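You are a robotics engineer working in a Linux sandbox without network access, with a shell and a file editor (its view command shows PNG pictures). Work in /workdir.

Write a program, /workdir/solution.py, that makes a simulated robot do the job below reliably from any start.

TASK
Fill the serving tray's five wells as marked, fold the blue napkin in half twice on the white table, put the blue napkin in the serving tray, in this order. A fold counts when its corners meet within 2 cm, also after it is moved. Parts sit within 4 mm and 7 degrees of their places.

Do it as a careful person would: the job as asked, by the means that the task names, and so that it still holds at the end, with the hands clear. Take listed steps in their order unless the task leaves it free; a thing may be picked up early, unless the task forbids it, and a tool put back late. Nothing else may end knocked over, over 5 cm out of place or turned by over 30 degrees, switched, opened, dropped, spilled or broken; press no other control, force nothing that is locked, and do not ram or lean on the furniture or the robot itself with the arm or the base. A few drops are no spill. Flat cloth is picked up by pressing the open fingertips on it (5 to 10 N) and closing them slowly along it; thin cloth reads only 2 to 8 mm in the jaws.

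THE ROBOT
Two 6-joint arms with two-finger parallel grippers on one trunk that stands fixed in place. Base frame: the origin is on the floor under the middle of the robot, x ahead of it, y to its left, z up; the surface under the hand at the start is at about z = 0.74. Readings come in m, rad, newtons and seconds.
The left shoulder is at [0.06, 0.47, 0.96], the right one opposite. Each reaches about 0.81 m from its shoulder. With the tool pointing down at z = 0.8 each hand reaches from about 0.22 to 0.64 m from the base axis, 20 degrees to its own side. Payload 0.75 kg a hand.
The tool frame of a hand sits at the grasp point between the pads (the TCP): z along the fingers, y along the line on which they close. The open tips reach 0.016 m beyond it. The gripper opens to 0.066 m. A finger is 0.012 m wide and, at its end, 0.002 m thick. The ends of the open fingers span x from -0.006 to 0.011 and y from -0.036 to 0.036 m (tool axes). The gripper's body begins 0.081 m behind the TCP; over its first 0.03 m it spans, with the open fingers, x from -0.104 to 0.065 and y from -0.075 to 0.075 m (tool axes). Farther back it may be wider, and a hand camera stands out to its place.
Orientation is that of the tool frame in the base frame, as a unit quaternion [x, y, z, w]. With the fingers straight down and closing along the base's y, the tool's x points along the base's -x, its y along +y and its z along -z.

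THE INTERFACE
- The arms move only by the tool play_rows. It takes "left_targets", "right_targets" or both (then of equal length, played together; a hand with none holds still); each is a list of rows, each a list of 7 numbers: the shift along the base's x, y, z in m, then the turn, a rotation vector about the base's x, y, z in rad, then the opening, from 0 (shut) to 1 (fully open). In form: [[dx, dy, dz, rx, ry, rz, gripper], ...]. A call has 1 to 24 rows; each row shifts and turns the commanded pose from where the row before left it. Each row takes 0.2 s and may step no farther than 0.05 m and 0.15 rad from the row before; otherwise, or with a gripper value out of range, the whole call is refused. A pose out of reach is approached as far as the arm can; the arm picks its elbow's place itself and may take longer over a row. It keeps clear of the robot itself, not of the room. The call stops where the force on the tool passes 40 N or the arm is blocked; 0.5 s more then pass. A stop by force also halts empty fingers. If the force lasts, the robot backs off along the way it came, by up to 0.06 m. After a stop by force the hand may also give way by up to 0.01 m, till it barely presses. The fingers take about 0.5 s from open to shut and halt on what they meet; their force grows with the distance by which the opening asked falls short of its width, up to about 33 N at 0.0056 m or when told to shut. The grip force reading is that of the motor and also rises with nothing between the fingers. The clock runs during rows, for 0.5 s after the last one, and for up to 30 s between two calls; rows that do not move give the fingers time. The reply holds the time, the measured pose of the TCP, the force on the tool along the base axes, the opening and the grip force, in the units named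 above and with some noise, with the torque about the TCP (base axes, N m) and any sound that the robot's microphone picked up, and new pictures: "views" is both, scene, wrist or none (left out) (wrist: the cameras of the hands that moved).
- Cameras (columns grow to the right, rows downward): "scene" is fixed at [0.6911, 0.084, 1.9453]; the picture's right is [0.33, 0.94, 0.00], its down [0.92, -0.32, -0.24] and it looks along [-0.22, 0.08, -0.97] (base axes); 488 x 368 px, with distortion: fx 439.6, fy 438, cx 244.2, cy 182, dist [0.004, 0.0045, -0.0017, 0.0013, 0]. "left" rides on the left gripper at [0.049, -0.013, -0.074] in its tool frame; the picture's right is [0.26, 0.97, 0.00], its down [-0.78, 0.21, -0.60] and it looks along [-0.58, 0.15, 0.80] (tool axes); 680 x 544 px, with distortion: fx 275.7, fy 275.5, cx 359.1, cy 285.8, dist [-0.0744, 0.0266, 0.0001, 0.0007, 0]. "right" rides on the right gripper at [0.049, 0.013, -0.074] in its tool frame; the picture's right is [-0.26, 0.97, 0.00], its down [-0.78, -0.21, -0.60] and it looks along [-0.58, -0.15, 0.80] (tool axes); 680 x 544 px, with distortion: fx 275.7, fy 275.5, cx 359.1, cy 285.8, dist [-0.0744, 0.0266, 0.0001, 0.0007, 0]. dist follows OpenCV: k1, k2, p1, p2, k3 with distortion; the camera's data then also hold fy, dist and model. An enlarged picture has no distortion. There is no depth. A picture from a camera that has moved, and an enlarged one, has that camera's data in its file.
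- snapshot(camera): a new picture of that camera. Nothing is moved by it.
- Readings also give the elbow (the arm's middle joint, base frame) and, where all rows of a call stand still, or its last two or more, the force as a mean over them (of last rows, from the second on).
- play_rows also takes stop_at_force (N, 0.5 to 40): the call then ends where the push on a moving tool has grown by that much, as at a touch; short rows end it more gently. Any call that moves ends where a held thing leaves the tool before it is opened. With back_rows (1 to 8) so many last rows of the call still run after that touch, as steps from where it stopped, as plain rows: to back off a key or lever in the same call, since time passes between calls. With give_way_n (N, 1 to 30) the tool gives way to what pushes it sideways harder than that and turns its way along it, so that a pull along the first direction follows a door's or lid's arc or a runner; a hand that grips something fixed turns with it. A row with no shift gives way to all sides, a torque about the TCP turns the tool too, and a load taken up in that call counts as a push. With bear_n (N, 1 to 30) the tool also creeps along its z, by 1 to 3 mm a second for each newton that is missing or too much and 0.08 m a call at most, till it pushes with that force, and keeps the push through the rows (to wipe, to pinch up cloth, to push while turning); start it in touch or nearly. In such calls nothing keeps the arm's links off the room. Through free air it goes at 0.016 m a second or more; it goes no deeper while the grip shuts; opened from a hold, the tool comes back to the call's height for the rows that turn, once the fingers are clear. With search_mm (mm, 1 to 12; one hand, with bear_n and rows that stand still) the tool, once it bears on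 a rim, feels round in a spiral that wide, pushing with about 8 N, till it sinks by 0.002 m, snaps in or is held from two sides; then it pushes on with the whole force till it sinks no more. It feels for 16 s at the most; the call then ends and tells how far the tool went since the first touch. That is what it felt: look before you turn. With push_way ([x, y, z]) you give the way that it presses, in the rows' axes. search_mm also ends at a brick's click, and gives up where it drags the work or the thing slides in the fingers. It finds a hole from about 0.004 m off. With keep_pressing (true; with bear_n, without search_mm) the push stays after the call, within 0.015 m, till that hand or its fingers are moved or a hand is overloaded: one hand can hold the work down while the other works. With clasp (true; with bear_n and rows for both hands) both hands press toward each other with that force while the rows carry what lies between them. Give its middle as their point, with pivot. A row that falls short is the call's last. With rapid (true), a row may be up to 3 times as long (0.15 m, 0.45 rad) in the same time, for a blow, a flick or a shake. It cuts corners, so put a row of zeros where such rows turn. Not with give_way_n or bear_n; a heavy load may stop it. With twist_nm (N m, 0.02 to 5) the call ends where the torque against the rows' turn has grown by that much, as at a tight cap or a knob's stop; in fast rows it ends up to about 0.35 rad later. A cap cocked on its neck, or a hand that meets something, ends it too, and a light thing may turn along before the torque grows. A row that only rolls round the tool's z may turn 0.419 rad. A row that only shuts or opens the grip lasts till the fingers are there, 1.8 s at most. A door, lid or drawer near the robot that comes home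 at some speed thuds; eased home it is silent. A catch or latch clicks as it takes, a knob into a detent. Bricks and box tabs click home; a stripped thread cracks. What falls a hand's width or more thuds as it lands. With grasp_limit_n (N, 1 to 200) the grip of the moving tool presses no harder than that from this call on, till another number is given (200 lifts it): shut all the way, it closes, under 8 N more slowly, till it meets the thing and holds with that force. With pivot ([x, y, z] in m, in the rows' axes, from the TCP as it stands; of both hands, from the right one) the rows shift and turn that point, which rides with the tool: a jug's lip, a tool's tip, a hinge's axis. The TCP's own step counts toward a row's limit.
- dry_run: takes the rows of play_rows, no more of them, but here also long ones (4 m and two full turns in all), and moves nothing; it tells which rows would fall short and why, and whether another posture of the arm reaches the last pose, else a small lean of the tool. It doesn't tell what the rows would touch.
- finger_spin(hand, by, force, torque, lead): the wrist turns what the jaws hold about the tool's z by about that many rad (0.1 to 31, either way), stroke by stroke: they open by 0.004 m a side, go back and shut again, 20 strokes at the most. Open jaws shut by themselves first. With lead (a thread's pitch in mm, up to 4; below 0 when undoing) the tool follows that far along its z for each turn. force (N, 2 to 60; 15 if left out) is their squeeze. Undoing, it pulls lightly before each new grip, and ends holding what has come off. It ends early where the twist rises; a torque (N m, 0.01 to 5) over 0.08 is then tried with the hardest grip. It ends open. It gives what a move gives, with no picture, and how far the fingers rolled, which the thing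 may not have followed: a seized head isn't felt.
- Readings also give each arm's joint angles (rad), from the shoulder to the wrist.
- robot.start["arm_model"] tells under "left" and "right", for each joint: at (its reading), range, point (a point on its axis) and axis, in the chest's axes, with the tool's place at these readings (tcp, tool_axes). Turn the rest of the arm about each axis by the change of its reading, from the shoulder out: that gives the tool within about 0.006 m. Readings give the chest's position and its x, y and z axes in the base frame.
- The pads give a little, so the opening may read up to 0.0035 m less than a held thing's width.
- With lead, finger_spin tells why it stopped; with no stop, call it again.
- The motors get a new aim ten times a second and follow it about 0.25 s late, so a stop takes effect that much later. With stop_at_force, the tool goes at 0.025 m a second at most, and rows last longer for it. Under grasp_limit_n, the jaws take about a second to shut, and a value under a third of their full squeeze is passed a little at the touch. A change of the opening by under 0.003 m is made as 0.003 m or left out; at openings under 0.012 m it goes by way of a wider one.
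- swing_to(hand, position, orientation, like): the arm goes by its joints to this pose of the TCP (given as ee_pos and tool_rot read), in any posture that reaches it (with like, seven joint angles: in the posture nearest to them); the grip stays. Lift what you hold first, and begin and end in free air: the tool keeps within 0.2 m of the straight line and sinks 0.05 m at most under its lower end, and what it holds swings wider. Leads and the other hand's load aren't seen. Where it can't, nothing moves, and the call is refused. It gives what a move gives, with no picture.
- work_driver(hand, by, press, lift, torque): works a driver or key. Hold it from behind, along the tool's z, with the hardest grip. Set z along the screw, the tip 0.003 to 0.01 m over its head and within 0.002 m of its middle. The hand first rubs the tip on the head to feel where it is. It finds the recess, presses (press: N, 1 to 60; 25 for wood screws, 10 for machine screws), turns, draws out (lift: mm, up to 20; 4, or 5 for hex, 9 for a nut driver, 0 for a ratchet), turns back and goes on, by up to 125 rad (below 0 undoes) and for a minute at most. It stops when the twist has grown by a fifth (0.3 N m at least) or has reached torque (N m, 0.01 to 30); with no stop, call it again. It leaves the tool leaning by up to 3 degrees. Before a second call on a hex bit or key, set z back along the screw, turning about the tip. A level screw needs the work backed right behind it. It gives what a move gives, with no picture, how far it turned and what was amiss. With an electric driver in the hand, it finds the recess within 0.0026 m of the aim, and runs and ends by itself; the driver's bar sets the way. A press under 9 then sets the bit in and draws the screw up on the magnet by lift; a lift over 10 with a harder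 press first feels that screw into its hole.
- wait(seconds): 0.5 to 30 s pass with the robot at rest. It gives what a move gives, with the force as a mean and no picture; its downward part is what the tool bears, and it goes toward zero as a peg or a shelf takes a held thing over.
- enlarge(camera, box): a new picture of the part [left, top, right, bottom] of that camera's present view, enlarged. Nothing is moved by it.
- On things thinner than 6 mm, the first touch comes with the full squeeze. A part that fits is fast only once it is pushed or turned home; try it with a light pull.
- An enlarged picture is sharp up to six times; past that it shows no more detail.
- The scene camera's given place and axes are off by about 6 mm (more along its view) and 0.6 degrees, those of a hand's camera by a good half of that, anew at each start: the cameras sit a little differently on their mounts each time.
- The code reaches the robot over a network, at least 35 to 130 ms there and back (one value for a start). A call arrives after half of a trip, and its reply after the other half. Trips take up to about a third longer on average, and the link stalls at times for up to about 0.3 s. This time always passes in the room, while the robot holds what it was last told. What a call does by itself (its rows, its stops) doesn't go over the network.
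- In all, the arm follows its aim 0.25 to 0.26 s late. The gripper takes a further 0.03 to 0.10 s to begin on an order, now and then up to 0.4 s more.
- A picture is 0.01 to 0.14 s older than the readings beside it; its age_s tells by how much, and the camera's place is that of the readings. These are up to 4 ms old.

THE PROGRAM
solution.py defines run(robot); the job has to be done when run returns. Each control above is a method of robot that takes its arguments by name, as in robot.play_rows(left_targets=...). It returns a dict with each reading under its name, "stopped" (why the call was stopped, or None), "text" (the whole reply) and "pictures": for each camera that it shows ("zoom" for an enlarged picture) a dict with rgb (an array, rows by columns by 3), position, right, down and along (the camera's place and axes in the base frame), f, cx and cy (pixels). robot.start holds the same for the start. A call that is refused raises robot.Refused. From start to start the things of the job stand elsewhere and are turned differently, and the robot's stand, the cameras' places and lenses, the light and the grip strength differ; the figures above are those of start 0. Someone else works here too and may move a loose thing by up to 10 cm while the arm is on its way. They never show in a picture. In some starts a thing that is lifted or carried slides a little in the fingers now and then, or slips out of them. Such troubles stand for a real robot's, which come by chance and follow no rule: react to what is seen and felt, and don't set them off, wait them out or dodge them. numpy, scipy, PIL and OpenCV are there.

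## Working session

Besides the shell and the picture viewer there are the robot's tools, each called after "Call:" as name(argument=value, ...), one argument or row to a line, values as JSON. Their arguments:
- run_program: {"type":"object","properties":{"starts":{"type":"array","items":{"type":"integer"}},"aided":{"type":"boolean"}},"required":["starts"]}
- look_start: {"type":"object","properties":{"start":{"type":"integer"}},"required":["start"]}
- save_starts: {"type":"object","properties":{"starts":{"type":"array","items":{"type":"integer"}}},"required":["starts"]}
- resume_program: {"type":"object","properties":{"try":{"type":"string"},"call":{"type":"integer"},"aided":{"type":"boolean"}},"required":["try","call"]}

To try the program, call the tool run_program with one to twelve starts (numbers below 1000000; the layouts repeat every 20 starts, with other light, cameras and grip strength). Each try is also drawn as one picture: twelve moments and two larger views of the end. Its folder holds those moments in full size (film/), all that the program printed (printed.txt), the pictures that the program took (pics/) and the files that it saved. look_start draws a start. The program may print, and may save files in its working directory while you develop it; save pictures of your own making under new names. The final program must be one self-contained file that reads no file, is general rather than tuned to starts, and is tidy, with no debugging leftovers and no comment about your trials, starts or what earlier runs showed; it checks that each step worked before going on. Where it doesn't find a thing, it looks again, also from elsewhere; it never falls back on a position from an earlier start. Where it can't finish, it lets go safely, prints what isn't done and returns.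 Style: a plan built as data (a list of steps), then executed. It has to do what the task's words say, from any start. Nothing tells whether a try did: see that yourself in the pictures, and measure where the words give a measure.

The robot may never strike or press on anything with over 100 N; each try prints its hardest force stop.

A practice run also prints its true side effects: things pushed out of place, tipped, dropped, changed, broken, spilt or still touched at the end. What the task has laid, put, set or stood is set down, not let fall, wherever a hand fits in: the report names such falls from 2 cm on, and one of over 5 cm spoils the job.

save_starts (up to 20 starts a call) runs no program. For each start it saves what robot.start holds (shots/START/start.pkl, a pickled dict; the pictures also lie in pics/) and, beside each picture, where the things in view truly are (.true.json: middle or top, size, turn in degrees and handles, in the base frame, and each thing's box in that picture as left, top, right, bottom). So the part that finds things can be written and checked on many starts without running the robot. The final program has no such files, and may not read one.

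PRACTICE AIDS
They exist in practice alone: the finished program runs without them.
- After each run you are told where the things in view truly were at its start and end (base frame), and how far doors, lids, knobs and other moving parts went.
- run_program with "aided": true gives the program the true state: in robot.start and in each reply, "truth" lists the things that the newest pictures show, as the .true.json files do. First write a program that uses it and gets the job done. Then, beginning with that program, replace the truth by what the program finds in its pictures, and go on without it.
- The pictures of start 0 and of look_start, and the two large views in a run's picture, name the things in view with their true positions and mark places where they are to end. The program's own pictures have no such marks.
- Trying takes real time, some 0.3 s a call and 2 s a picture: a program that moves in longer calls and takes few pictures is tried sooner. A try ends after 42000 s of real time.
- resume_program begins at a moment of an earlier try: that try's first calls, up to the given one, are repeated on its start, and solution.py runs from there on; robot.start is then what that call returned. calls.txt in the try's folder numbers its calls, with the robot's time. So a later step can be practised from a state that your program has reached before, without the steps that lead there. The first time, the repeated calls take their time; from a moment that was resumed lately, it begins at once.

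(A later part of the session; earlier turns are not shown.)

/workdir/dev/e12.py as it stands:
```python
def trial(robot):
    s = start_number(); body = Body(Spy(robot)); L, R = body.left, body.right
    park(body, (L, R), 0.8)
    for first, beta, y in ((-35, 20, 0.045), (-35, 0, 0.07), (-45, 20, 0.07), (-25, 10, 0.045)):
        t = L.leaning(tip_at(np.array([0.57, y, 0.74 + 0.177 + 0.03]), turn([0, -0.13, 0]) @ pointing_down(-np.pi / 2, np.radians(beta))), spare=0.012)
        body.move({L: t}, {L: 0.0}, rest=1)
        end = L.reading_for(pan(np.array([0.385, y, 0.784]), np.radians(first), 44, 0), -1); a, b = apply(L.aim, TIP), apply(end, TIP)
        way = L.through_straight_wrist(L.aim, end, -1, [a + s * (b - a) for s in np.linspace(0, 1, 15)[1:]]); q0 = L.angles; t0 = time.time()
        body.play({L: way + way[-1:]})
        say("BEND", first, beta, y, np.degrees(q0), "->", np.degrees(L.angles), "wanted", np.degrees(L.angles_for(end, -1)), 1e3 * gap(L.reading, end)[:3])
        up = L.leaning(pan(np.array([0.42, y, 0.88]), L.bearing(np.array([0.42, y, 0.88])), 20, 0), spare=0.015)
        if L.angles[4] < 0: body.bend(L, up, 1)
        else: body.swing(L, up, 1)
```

```bash
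cd /workdir && ls dev src runs | head -150 && wc -l src/*.py dev/base.py dev/scoop.py dev/ear.py dev/optb.py dev/e12.py
```

```text
dev:
base.py
build.sh
col.py
e.py
e1.py
e10.py
e11.py
e12.py
e2.py
e3.py
e3a.py
e3b.py
e4.py
e5.py
e6.py
e7.py
e8.py
e9.py
ear.py
errm.py
fake.py
fing.pkl
fing.py
fing2.py
fric.py
lag.py
lag2.py
layouts.txt
lib0.py
m_left0.png
m_left1.png
m_right0.png
m_right1.png
m_scene0.png
m_scene1.png
mont.py
nip.py
o0.png
o5.png
o9.png
offl.py
old_cloth_see.py
optb.py
pic.py
pic2.py
rec.py
recpic.py
scoop.py
sum.py
t.png
t1.py
t10.py
t11.py
t12.py
t13.py
t14.py
t15.py
t16.py
t17.py
t18.py
t19.py
t2.py
t3.py
t4.py
t5.py
t6.py
t7.py
t8.py
t9.py
t_a.png
t_b.png
tile.py
trayfits.pkl
traym.py
util.py

runs:
002_start9
003_start9
004_start9
005_start0
005_start5
005_start9
006_start0
006_start5
006_start9
007_start0
007_start1
007_start10
007_start11
007_start2
007_start3
007_start4
007_start5
007_start6
007_start7
007_start8
007_start9
008_start0
008_start1
008_start10
008_start11
008_start2
008_start3
008_start4
008_start5
008_start6
008_start7
008_start8
008_start9
009_start0
010_start19
011_start19
012_start0
012_start1
012_start10
012_start11
012_start2
012_start3
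012_start4
012_start5
012_start6
012_start7
012_start8
012_start9
013_start0
013_start1
013_start10
013_start11
013_start13
013_start2
013_start3
013_start4
013_start5
013_start7
013_start8
013_start9
014_start0
014_start1
014_start10
014_start11
014_start2
014_start3
014_start4
014_start5
014_start6
014_start7
014_start8
014_start9
  248 src/a_geom.py
  370 src/b_arm.py
  139 src/c_cloth_see.py
   37 src/z_dev.py
  112 dev/base.py
  118 dev/scoop.py
   51 dev/ear.py
   85 dev/optb.py
   13 dev/e12.py
 1173 total
```

```bash
cd /workdir && cat src/a_geom.py src/b_arm.py
```

```text
"""Fills the serving tray's wells, folds the napkin twice and lays it in the tray."""
import re

import cv2
import numpy as np
from scipy import ndimage
from scipy.optimize import least_squares
from scipy.spatial.transform import Rotation

HANDS = ("left", "right")
UP = np.array([0.0, 0.0, 1.0])
TABLE_Z = 0.74


# ---------------------------------------------------------------- geometry

def turn(vector):
    return Rotation.from_rotvec(vector).as_matrix()


def turn_vector(matrix):
    return Rotation.from_matrix(matrix[:3, :3]).as_rotvec()


def pose(position=(0, 0, 0), axes=None):
    result = np.eye(4)
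    result[:3, 3] = position
    if axes is not None:
        result[:3, :3] = axes[:3, :3]
    return result


def inverse(frame):
    return pose(-frame[:3, :3].T @ frame[:3, 3], frame[:3, :3].T)


def apply(frame, points):
    return np.asarray(points, float) @ frame[:3, :3].T + frame[:3, 3]


def nudged(frame, step, pivot=None):
    """The frame shifted by step[:3] and turned by step[3:] about the pivot (default: its origin)."""
    pivot = frame[:3, 3] if pivot is None else pivot
    rotation = turn(step[3:6])
    return pose(pivot + step[:3] + rotation @ (frame[:3, 3] - pivot), rotation @ frame[:3, :3])


def gap(frame, other):
    """The step that takes the frame to the other one."""
    return np.r_[other[:3, 3] - frame[:3, 3], turn_vector(other[:3, :3] @ frame[:3, :3].T)]


def unit(vectors):
    return vectors / (np.linalg.norm(vectors, axis=-1, keepdims=True) + 1e-12)


def heading(vector):
    return np.arctan2(vector[1], vector[0])


def level(angle):
    return np.array([np.cos(angle), np.sin(angle), 0.0])


def wrap(angle):
    return (angle + np.pi) % (2 * np.pi) - np.pi


def pointing_down(yaw, lean=0.0):
    """Tool axes with the hand camera facing along yaw and the fingers leaning that way."""
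    return turn(UP * yaw) @ turn([0, -lean, 0]) @ np.diag([-1.0, 1.0, -1.0])


def grid(*axes):
    return np.stack(np.meshgrid(*axes, indexing="ij"), -1).reshape(-1, len(axes))


# ---------------------------------------------------------------- pictures

class View:
    """A picture together with its lens and the place of its camera."""

    def __init__(self, picture):
        self.rgb = np.asarray(picture["rgb"], np.float32)
        self.size = np.array(self.rgb.shape[1::-1])
        axes = np.stack([picture["right"], picture["down"], picture["along"]], 1)
        self.camera = pose(picture["position"], Rotation.from_matrix(axes).as_matrix())
        self.focal = np.array([picture["f"], picture.get("fy", picture["f"])])
        self.middle = np.array([picture["cx"], picture["cy"]])
        self.dist = np.array(picture.get("dist", np.zeros(5)), float)
        self.hidden = np.zeros(self.rgb.shape[:2], np.uint8)
        self.white = np.percentile(self.rgb[::4, ::4, 1], 95)
        self._blurred = {}

    def project(self, points, camera=None):
        local = apply(inverse(self.camera if camera is None else camera), points)
        return self.pixels(local)

    def pixels(self, local):
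        depth = np.maximum(local[..., 2], 0.3 * np.linalg.norm(local, axis=-1))
        x, y = local[..., 0] / depth, local[..., 1] / depth
        k1, k2, p1, p2, k3 = self.dist
        r = x * x + y * y
        gain = 1 + r * (k1 + r * (k2 + r * k3))
        bent = np.stack([x * gain + 2 * p1 * x * y + p2 * (r + 2 * x * x),
                         y * gain + p1 * (r + 2 * y * y) + 2 * p2 * x * y], -1)
        return bent * self.focal + self.middle

    def on_plane(self, pixels, height, camera=None):
        camera = self.camera if camera is None else camera
        flat = (np.asarray(pixels, float).reshape(-1, 1, 2) - self.middle) / self.focal
        flat = cv2.undistortPoints(flat, np.eye(3), self.dist).reshape(-1, 2)
        rays = np.c_[flat, np.ones(len(flat))] @ camera[:3, :3].T
        return camera[:3, 3] + rays * ((height - camera[2, 3]) / rays[:, 2:])

    def sees(self, pixels, margin=3):
        inside = ((pixels > margin) & (pixels < self.size - 1 - margin)).all(-1)
        index = np.clip(pixels, 0, self.size - 1).astype(int)
        return inside & (self.hidden[index[..., 1], index[..., 0]] == 0)

    def colour(self, pixels, blur=0.7):
        if blur not in self._blurred:
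            self._blurred[blur] = cv2.GaussianBlur(self.rgb, (0, 0), blur)
        return sample(self._blurred[blur], pixels)


def sample(image, pixels):
    """The image's values at these pixel positions, interpolated."""
    flat = np.asarray(pixels, np.float32).reshape(-1, 2)
    padded = np.pad(flat, ((0, -len(flat) % 1024 or 1024 * (len(flat) == 0)), (0, 0))).reshape(-1, 1024, 2)
    values = cv2.remap(image, padded, None, cv2.INTER_LINEAR, borderMode=cv2.BORDER_REPLICATE)
    return values.reshape(-1, *image.shape[2:])[:len(flat)].reshape(*np.shape(pixels)[:-1], *image.shape[2:])


class Edges:
    """Points on a thing's edges, each with its direction and its look.

    A look is the change of log colour from the edge's left to its right, then the least brightness of its lighter
    side as a share of the picture's white.
    """

    def __init__(self, points=(), tangents=(), looks=()):
        self.points, self.tangents = np.reshape(points, (-1, 3)), np.reshape(tangents, (-1, 3))
        self.looks = np.reshape(looks, (-1, 4))

    def __len__(self):
        return len(self.points)

    def __add__(self, other):
        return Edges(np.r_[self.points, other.points], np.r_[self.tangents, other.tangents],
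                     np.r_[self.looks, other.looks])

    def __getitem__(self, index):
        return Edges(self.points[index], self.tangents[index], self.looks[index])

    def moved(self, frame):
        return Edges(apply(frame, self.points), self.tangents @ frame[:3, :3].T, self.looks)

    @staticmethod
    def line(start, end, look, count):
        start, end = np.array(start, float), np.array(end, float)
        shares = (np.arange(count)[:, None] + 1) / (count + 1)
        return Edges(start + shares * (end - start), [unit(end - start)] * count, [look] * count)

    @staticmethod
    def circle(middle, radius, look, count):
        angles = np.arange(count) * 2 * np.pi / count
        radial = np.stack([np.cos(angles), np.sin(angles), 0 * angles], 1)
        return Edges(middle + radius * radial, np.cross(UP, radial), [look] * count)

    def in_picture(self, view, camera):
        """Pixel positions, and the unit normals that point to each edge's right."""
        pixels = view.project(self.points, camera)
        along = unit(view.project(self.points + 1e-4 * self.tangents, camera) - pixels)
        return pixels, np.stack([-along[:, 1], along[:, 0]], 1)


def likeness(view, left, right, looks):
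    """Near 1 where the colours left and right of an edge have the expected look, 0 or less where they don't."""
    seen, expected = np.log((right + 8) / (left + 8)), looks[..., :3]
    dot = np.einsum("...i,...i", seen, expected)
    power = (expected ** 2).sum(-1)
    astray = np.maximum(np.einsum("...i,...i", seen, seen) - dot ** 2 / power, 0) / power
    score = np.clip(dot / power, -0.3, 1.0) - 1.5 * np.minimum(np.sqrt(astray), 0.4) * (dot > 0)
    light = np.maximum(left[..., 1], right[..., 1]) >= looks[..., 3] * view.white
    return np.where(light, score, np.minimum(score, 0))


def locate_edges(view, edges, camera, radius):
    """Where each edge lies in the picture, sought along its normal; also which were in view and which were found."""
    pixels, normals = edges.in_picture(view, camera)
    offsets = np.arange(-radius - 2, radius + 2.01, 0.5)
    colours = view.colour(pixels[:, None] + normals[:, None] * offsets[:, None])
    score = likeness(view, colours[:, :-8], colours[:, 8:], edges.looks[:, None])
    slope = np.maximum(((colours[:, 6:-2] - colours[:, 2:-6]) * unit(edges.looks[:, None, :3])).sum(-1), 0)
    offsets = offsets[4:-4]
    merit = np.maximum(score, 0) * np.sqrt(slope) * np.exp(-0.5 * (offsets / (radius + 1)) ** 2)
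    best = merit.argmax(1)
    near = slope * (abs(offsets - offsets[best][:, None]) <= 2)
    weights = np.maximum(near - 0.6 * near.max(1, keepdims=True), 0) + 1e-9 * (offsets == offsets[best][:, None])
    shift = (weights * offsets).sum(1) / weights.sum(1)
    visible = view.sees(pixels + 3 * normals) & view.sees(pixels - 3 * normals)
    found = visible & (score[np.arange(len(best)), best] > 0.25) & (abs(shift) < radius - 0.25)
    return pixels + normals * shift[:, None], normals, visible, found


class Fit:
    """Parameters refined till a model's edges lie on those of a picture.

    edges_at(parameters) gives the edges and camera_at(parameters) the camera's pose among them. The parameters are
    scaled so that each is expected to be about 1 or less, and are held toward zero by that much.
    """

    def __init__(self, view, edges_at, camera_at, guess, radii=(8, 5, 3, 3)):
        x = np.array(guess, float)
        for radius in radii:
            targets, normals, visible, found = locate_edges(view, edges_at(x), camera_at(x), radius)

            def misfit(y):
                return ((view.project(edges_at(y).points, camera_at(y)) - targets) * normals).sum(1)[found]

            errors = misfit(x)
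            slopes = np.stack([(misfit(x + 1e-3 * row) - errors) * 1e3 for row in np.eye(len(x))], 1)
            for _ in range(4):
                weights = 1 / (1 + (errors / (0.25 * radius)) ** 2) / 1.5 ** 2
                normal = slopes.T @ (slopes * weights[:, None]) + np.eye(len(x))
                x -= np.linalg.solve(normal, slopes.T @ (weights * errors) + x)
                errors = misfit(x)
        self.x, self.covariance = x, np.linalg.inv(normal)
        self.count = int((abs(errors) < 1.2).sum())
        self.share = self.count / max(visible.sum(), 1)


def best_camera(view, edges, camera, pivot, steps, width):
    """Of the camera's poses after these steps about the pivot, the one under which the edges match best."""
    edges = edges[view.sees(view.project(edges.points, camera), -20)]
    if len(edges) < 10:
        return camera
    edges = edges[::len(edges) // 200 + 1]
    _, normals = edges.in_picture(view, camera)
    scores = []
    for chunk in np.array_split(steps, len(steps) // 400 + 1):
        turns = Rotation.from_rotvec(chunk[:, 3:]).as_matrix()
        places = pivot + chunk[:, :3] + turns @ (camera[:3, 3] - pivot)
        pixels = view.pixels((edges.points - places[:, None]) @ (turns @ camera[:3, :3]))
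        left, right = (view.colour(pixels + side * width * normals, width / 2) for side in (-1, 1))
        scores.append((likeness(view, left, right, edges.looks) * view.sees(pixels)).sum(1))
    return nudged(camera, steps[np.concatenate(scores).argmax()], pivot)


# ---------------------------------------------------------------- the arms

FULL_OPENING = 0.066
TIP = np.array([0.0035, 0.0, 0.016])
FINGER_OUTLINE = np.array([[0.01593, 0.01748, -0.02], [0.00856, 0.0005, 0.01757],
                           [-0.00134, 0.00007, 0.01647], [-0.02433, 0.00638, -0.048]])
FINGER_LOOK = (1.0, 0.9, 0.9, 0.0)
MOVING_JOINTS = [0, 1, 3, 4, 5, 6]
LONGEST_SPAN = 0.586


class Trouble(Exception):
    """A step did not work out."""


def finger_outlines(width):
    return [(FINGER_OUTLINE + [0, width / 2, 0]) * [1, side, 1] for side in (-1, 1)]


def finger_edges(width):
    edges = Edges()
    for outline in finger_outlines(width):
        for index, count in enumerate((14, 5, 20)):
            ends = outline[index:index + 2]
            edges += Edges.line(*(ends if outline[0, 1] > 0 else ends[::-1]), FINGER_LOOK, count)
    return edges


class Arm:
    """One arm: its kinematics, and what the pictures have shown of how its tool truly lies.

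    The error of the readings is put down to offsets of the six joints, of the tool on the wrist, and of the whole arm
    in the scene camera's frame. Each fitted hand picture refines these offsets.
    """

    SPREAD = np.r_[0.012, 0.012, 0.015, 0.03, 0.025, 0.04, [0.001] * 3, 0.004, 0.004, 0.01, 0.015, 0.015, 0.002, 0.012]
    UNEXPLAINED = np.r_[[0.001] * 3, [0.003] * 3]

    def __init__(self, name, start):
        self.name, self.hand = name, 1 if name == "right" else -1
        model = start["arm_model"][name]
        chest = pose(start["chest position"], np.array(start["chest axes"]).T)
        self.joint_points = apply(chest, np.array(model["point"])[MOVING_JOINTS])
        self.joint_axes = unit(np.array(model["axis"])[MOVING_JOINTS] @ chest[:3, :3].T)
        self.rest_angles = np.array(model["at"])[MOVING_JOINTS]
        self.limits = np.array(model["range"])[MOVING_JOINTS]
        self.rest_tool = chest @ pose(model["tcp"], Rotation.from_matrix(np.array(model["tool_axes"]).T).as_matrix())
        self.shoulder = self.joint_points[1]
        self.wrist = apply(inverse(self.rest_tool), self.joint_points[4])
        self.offsets = np.zeros(len(self.SPREAD))
        self.covariance = np.diag(self.SPREAD ** 2)
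        self.extra = np.zeros(6)
        self.read(start)
        self.aim, self.opening = self.reading, min(self.width, FULL_OPENING)
        self.mount = inverse(self.reading) @ View(start["pictures"][name]).camera
        self.mount_share = 0.5

    def read(self, reply):
        name = self.name
        self.reading = pose(reply[name + "_ee_pos"], Rotation.from_quat(reply[name + "_tool_rot"]).as_matrix())
        self.angles = np.array(reply[name + "_joint angles"])[MOVING_JOINTS]
        self.width = reply[name + "_width"]
        self.force = np.array(reply.get(name + "_mean force", reply[name + "_contact_force"]))
        self.torque = np.array(reply[name + "_wrist_torque"])

    def rows(self, plan):
        """The rows of play_rows for a list of readings with their openings; too long a step is made up later."""
        rows, aim = [], self.aim
        for reading, width in plan:
            step = gap(aim, reading)
            step /= max(1.0, np.linalg.norm(step[:3]) / 0.0495, np.linalg.norm(step[3:]) / 0.148)
            rows.append([*step.tolist(), float(np.clip(width / FULL_OPENING, 0, 1))])
            aim = nudged(aim, step)
        return rows

    def kinematics(self, angles):
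        """The tool's pose at these joint angles, and how it moves with each of them."""
        frame, axes, points = np.eye(4), [], []
        for axis, point, change in zip(self.joint_axes, self.joint_points, angles - self.rest_angles):
            axes.append(frame[:3, :3] @ axis)
            points.append(apply(frame, point))
            rotation = cv2.Rodrigues(axis * change)[0]
            frame = frame @ pose(point - rotation @ point, rotation)
        tool = frame @ self.rest_tool
        return tool, np.r_[np.cross(axes, tool[:3, 3] - points).T, np.transpose(axes)]

    def angles_for(self, tool, wrist=None):
        """The joint angles that give this pose, with the elbow up and the wrist bent down (1), up (-1) or as it is."""
        reach = apply(tool, self.wrist) - self.shoulder
        rest_reach = self.joint_points[4] - self.shoulder
< truncated lines 341-346 >
...))
            angles = angles + step / max(1.0, 2.5 * abs(step).max())
            if abs(step).max() < 1e-3:
                break
        if angles[4] * (wrist or self.angles[4]) < 0:
            angles[3:] = angles[3:] * [1, -1, 1] + [np.pi, 0, np.pi]
        return np.r_[angles[:3], wrap(angles[3:])]

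    def through_straight_wrist(self, start, end, wrist, tips):
        """Readings from one to another with the wrist bent the other way; the fingertips pass through these points."""
        first, last = self.angles_for(start), self.angles_for(end, wrist)
        angles, way = first.copy(), []
        for index, tip in enumerate(tips):
            angles[3:] = (first + (last - first) * (index + 1) / len(tips))[3:]
            for _ in range(6):
                tool, slopes = self.kinematics(angles)
                moves = slopes[:3, :3] + np.cross(slopes[3:, :3].T, tool[:3, :3] @ TIP).T
                angles[:3] += np.linalg.solve(moves.T @ moves + 1e-5 * np.eye(3), moves.T @ (tip - apply(tool, TIP)))
            way.append(self.kinematics(angles)[0])
        return way

    def span(self, tool):
        """How far the arm is stretched; a wrist below the shoulder counts for more, as the shoulder nears its stop."""
        reach = apply(tool, self.wrist) - self.shoulder - self.shift
        return np.linalg.norm(reach) + 0.28 * max(0.0, -reach[2])

    @property
    def shift(self):
        """Where the base's origin lies by the scene camera's reckoning."""
        return self.offsets[12:15]

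    def bearing(self, point):
        return heading(point - self.shoulder)

    def reaches(self, tool, spare=0.0):
        if self.span(tool) > LONGEST_SPAN - spare:
            return False
        angles = self.angles_for(tool)
        return bool((angles > self.limits[:, 0] + 0.12).all() and (angles < self.limits[:, 1] - 0.12).all())

    def leaning(self, tool, axis=None, spare=0.0):
        """This pose, leant about the fingertips (and about the axis, if given) just enough to be in reach."""
        tip = apply(tool, TIP)
        axis = np.cross(UP, level(self.bearing(tip))) if axis is None else axis
        options = [nudged(tool, np.r_[0, 0, 0, axis * angle * way], tip)
                   for angle in np.arange(0, 1.0, 0.01) for way in (1, -1)]
        fitting = [option for option in options if self.span(option) <= LONGEST_SPAN - spare]
        return fitting[0] if fitting else min(options, key=self.span)

    def effects(self, reading, angles):
        """How each of the offsets shifts and turns the tool."""
        axes = np.kron(np.eye(2), reading[:3, :3])
        about_up = np.r_[np.cross(UP, reading[:3, 3] - [0.5, 0.1, 0]), UP]
        return np.c_[self.kinematics(angles)[1], axes, np.eye(6)[:, :3], about_up]

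    @property
    def tool(self):
        """Where the tool truly is."""
        return nudged(self.reading, self.effects(self.reading, self.angles) @ self.offsets + self.extra)

    def reading_for(self, tool, wrist=None):
        """The reading at which the tool truly has this pose."""
        error = self.effects(tool, self.angles_for(tool, wrist)) @ self.offsets + self.extra
        return nudged(tool, -error)

    def run_up(self, reading):
        """A pose just short of this one for every joint; coming from there, friction holds the arm back alike."""
        slopes = self.kinematics(self.angles_for(reading))[1]
        sideways = -np.sign(slopes[:3, 0] @ slopes[:3, 3])
        return nudged(reading, -slopes @ np.radians([0.9, 2.2, -1.5, 2.0 * sideways, -2.2, 2.0]))

    def find_mount(self, view):
        """Finds where the hand camera sits on the tool from the outline of the fingers."""
        edges = finger_edges(self.width)
        across, along = np.arange(-0.010, 0.0101, 0.0014), np.arange(-0.018, 0.0181, 0.003)
        shifts = grid(across, across, along) @ self.mount[:3, :3].T
        rough = best_camera(view, edges, self.mount, np.zeros(3), np.c_[shifts, 0 * shifts], 4)
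        spread = np.r_[[0.006] * 3, [0.005] * 3]
        fit = Fit(view, lambda x: edges, lambda x: nudged(self.mount, x * spread), gap(self.mount, rough) / spread)
        if fit.share > self.mount_share and fit.count > 40:
            self.mount, self.mount_share = nudged(self.mount, fit.x * spread), fit.share

    def view(self, picture):
        """A hand picture with the camera's true pose as far as known, and the fingers marked as hiding the rest."""
        view = View(picture)
        if self.mount_share < 0.75 and self.width > 0.06:
            self.find_mount(view)
        view.camera = self.tool @ self.mount
        for back, tip, far_tip, root in finger_outlines(self.width):
            outline = np.r_[np.linspace(tip + 1.8 * (back - tip), tip, 8),
                            np.linspace(far_tip, far_tip + 1.3 * (root - far_tip), 8)]
            pixels = view.project(outline, self.mount)
            border = view.size[0] * (tip[1] > 0)
            rest = [[pixels[-1, 0], 2 * view.size[1]], [border, 2 * view.size[1]], [border, pixels[0, 1]]]
            cv2.fillPoly(view.hidden, [np.r_[pixels, rest].astype(np.int32)], 1)
        view.hidden = cv2.dilate(view.hidden, np.ones((5, 5)))
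        return view

    def take_bearings(self, view, edges_from, least=50):
        """Refines the offsets from known edges in a hand picture; edges_from(eye) gives those seen from there."""
        effects = self.effects(self.reading, self.angles)
        root = np.linalg.cholesky(self.covariance)
        steps = np.c_[effects @ root, np.diag(self.UNEXPLAINED)]
        expected = effects @ self.offsets
        tool = nudged(self.reading, expected)
        camera, guess = tool @ self.mount, np.zeros(steps.shape[1])
        edges = edges_from(camera[:3, 3])
        doubt = np.linalg.norm(steps, axis=1)
        if doubt[3:].max() > 0.012 or doubt[:3].max() > 0.004:
            shifts, turns = np.arange(-0.036, 0.0361, 0.006), np.arange(-0.12, 0.121, 0.03)
            rough = best_camera(view, edges, camera, tool[:3, 3], grid(shifts, shifts, [0], [0], [0], turns), 5)
            shifts, turns = np.array([-0.005, 0, 0.005]), np.arange(-0.03, 0.031, 0.015)
            rough = best_camera(view, edges, rough, tool[:3, 3], grid(shifts, shifts, shifts, turns, turns, turns), 3)
            guess = np.linalg.pinv(steps) @ gap(tool, rough @ inverse(self.mount))
        fit = Fit(view, lambda x: edges, lambda x: nudged(self.reading, expected + steps @ x) @ self.mount, guess)
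        note("bearings", self.name, fit.count, round(fit.share, 2), round(np.linalg.norm(fit.x), 1), 1e3 * (steps @ fit.x))
        if fit.count < least or fit.share < 0.6 or np.linalg.norm(fit.x) > 6:
            return False
        size = len(self.offsets)
        self.offsets = self.offsets + root @ fit.x[:size]
        self.covariance = root @ fit.covariance[:size, :size] @ root.T + np.diag((0.01 * self.SPREAD) ** 2)
        self.extra = self.UNEXPLAINED * fit.x[size:]
        view.camera = self.tool @ self.mount
        return True


def between(start, end, share):
    return nudged(start, share * gap(start, end))


def straight(start, end, step):
    """Poses from after start up to end, no farther apart than step."""
    way = gap(start, end)
    count = int(max(1, np.ceil(np.linalg.norm(way[:3]) / step), np.ceil(np.linalg.norm(way[3:]) / 0.14)))
    return [nudged(start, way * (index + 1) / count) for index in range(count)]


def raised(tool, height):
    return pose(tool[:3, 3] + UP * height, tool)


def tip_at(point, axes):
    """The tool pose that puts the middle between the fingertips at this point."""
    return pose(point - axes[:3, :3] @ TIP, axes)


class Body:
    """The robot: moves its arms to true poses and takes its pictures."""

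    def __init__(self, robot):
        self.robot = robot
        self.arms = {name: Arm(name, robot.start) for name in HANDS}
        self.left, self.right = self.arms["left"], self.arms["right"]
        self.overview = View(robot.start["pictures"]["scene"])
        self.pictures = {}
        for arm in self.arms.values():
            arm.view(robot.start["pictures"][arm.name])

    def play(self, ways, openings=None, **options):
        """Plays a list of readings for each arm, a row each; returns why the arms stopped early, if they did.

        An arm's opening is one number, reached gradually, or a list with one for each row. Where an arm falls a
        little short of a row, the remaining rows are played all the same.
        """
        count = max(len(way) for way in ways.values())
        plans = {}
        for arm, way in ways.items():
            opening = (openings or {}).get(arm, arm.opening)
            widths = opening if np.ndim(opening) else np.linspace(arm.opening, opening, count + 1)[1:]
            plans[arm] = list(zip(way + way[-1:] * (count - len(way)), widths))
        done = 0
        while done < count:
            last = min(done + 24, count)
            rows = {arm.name + "_targets": arm.rows(plan[done:last]) for arm, plan in plans.items()}
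            reply = self.robot.play_rows(**rows, **{key: value for key, value in options.items()
                                                    if last == count or key != "views"})
            short = re.search(r"out of reach.*?row (\d+)", reply["text"])
            done = done + int(short.group(1)) if short else last
            self.pictures = reply["pictures"]
            for arm in self.arms.values():
                arm.read(reply)
            trace(self, reply, plans)
            for arm, plan in plans.items():
                arm.aim, arm.opening = plan[done - 1]
                lag = np.linalg.norm(gap(arm.reading, arm.aim)[:3])
                if short and lag > 0.04:
                    arm.aim = arm.reading
                    raise Trouble("a pose is out of the arm's reach")
                if reply["stopped"] or lag > 0.025 or "bear_n" in options or f"{arm.name} hand out of" in reply["text"]:
                    arm.aim = arm.reading
            if reply["stopped"]:
                return reply["stopped"]
        return None

    def route(self, arm, tools, step):
        """Readings that lead through these true poses; a wide turn goes the way round that the wrist allows."""
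        way = [arm.aim]
        for tool in tools:
            ends = way[-1], arm.reading_for(tool)
            if np.linalg.norm(gap(*ends)[3:]) > 0.5:
                halfway = arm.kinematics(np.mean([arm.angles_for(end) for end in ends], 0))[0]
                if np.linalg.norm(gap(halfway, between(*ends, 0.5))[3:]) > 1.2:
                    way += straight(way[-1], pose(between(*ends, 0.5)[:3, 3], halfway), step)
            way += straight(way[-1], ends[1], step)
        return way[1:]

    def move(self, goals, openings=None, step=0.045, rest=0, **options):
        """Moves each arm through its true pose or list of them; the arms start together."""
        ways = {arm: self.route(arm, goal if isinstance(goal, list) else [goal], step) for arm, goal in goals.items()}
        return self.play({arm: way + way[-1:] * rest for arm, way in ways.items()}, openings, **options)

    def swing(self, arm, tool, wrist):
        """Goes by the joints to a true pose, with the wrist bent down (1) or up (-1)."""
        reading = arm.reading_for(tool, wrist)
        reply = self.robot.swing_to(hand=arm.name, position=reading[:3, 3].tolist(),
                                    orientation=Rotation.from_matrix(reading[:3, :3]).as_quat().tolist(),
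                                    like=np.insert(arm.angles_for(reading, wrist), 2, 0.0).tolist())
        self.pictures = {}
        arm.read(reply)
        arm.aim = arm.reading
        trace(self, reply, [arm])
        if reply["stopped"] or arm.angles[4] * wrist < 0:
            raise Trouble("the wrist did not turn over")

    def bend(self, arm, tool, wrist, **options):
        """Goes to a true pose with the wrist bent the other way, by rows that lead through the straight wrist."""
        ends = arm.angles_for(arm.aim), arm.angles_for(arm.reading_for(tool, wrist), wrist)
        poses = [arm.kinematics(ends[0] + share * (ends[1] - ends[0]))[0] for share in np.linspace(0, 1, 41)]
        lengths = np.array([gap(*pair) for pair in zip(poses, poses[1:])]).reshape(-1, 2, 3)
        count = int(np.ceil(40 * (np.linalg.norm(lengths, axis=2) / [0.025, 0.12]).max()))
        way = [arm.kinematics(ends[0] + share * (ends[1] - ends[0]))[0] for share in np.linspace(0, 1, count + 1)[1:]]
        self.play({arm: way + way[-1:]}, **options)
        note("bend", np.degrees(ends[0]), np.degrees(ends[1]), np.degrees(arm.angles), count)
        return arm.angles[4] * wrist > 0

    def grip(self, openings, rows=1, **options):
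        return self.play({arm: [arm.aim] * rows for arm in openings}, openings, **options)

    def settle(self, goals, via=None, openings=None, within=(0.0007, 0.006), tries=3, **options):
        """Brings the arms to their true poses despite the joints' friction, by way of the poses in via."""
        readings = {arm: arm.reading_for(goal) for arm, goal in goals.items()}
        for attempt in range(tries):
            ways = {}
            for arm, reading in readings.items():
                way = [arm.aim] + self.route(arm, (via or {}).get(arm, []) if attempt == 0 else [], 0.045)
                start = arm.run_up(reading)
                ways[arm] = way[1:] + straight(way[-1], start, 0.045) + [start, between(start, reading, 0.6), reading, reading]
            stopped = self.play(ways, openings, **(options if tries == 1 else {}))
            if stopped:
                raise Trouble(f"an arm was stopped on its way ({stopped})")
            errors = {arm: gap(arm.reading, reading) for arm, reading in readings.items()}
            for arm in readings:
                note("settle", arm.name, 1e3 * errors[arm][:3], np.degrees(errors[arm][3:]))
                arm.aim = arm.reading
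            readings = {arm: readings[arm] for arm, error in errors.items()
                        if np.linalg.norm(error[:3]) > within[0] or np.linalg.norm(error[3:]) > within[1]}
            if not readings:
                break

    def hand_view(self, arm):
        """What the hand camera shows now."""
        if arm.name not in self.pictures:
            self.pictures.update(self.robot.snapshot(camera=arm.name)["pictures"])
        return arm.view(self.pictures[arm.name])

    def scene_view(self, points=None):
        """A new picture from the scene camera, enlarged round the points if there are any."""
        if points is None:
            return View(self.robot.snapshot(camera="scene")["pictures"]["scene"])
        pixels = self.overview.project(points)
        low = np.clip(pixels.min(0), 0, self.overview.size - 20)
        high = np.clip(pixels.max(0), low + 20, self.overview.size)
        return View(self.robot.enlarge(camera="scene", box=[int(v) for v in (*low, *high)])["pictures"]["zoom"])
```

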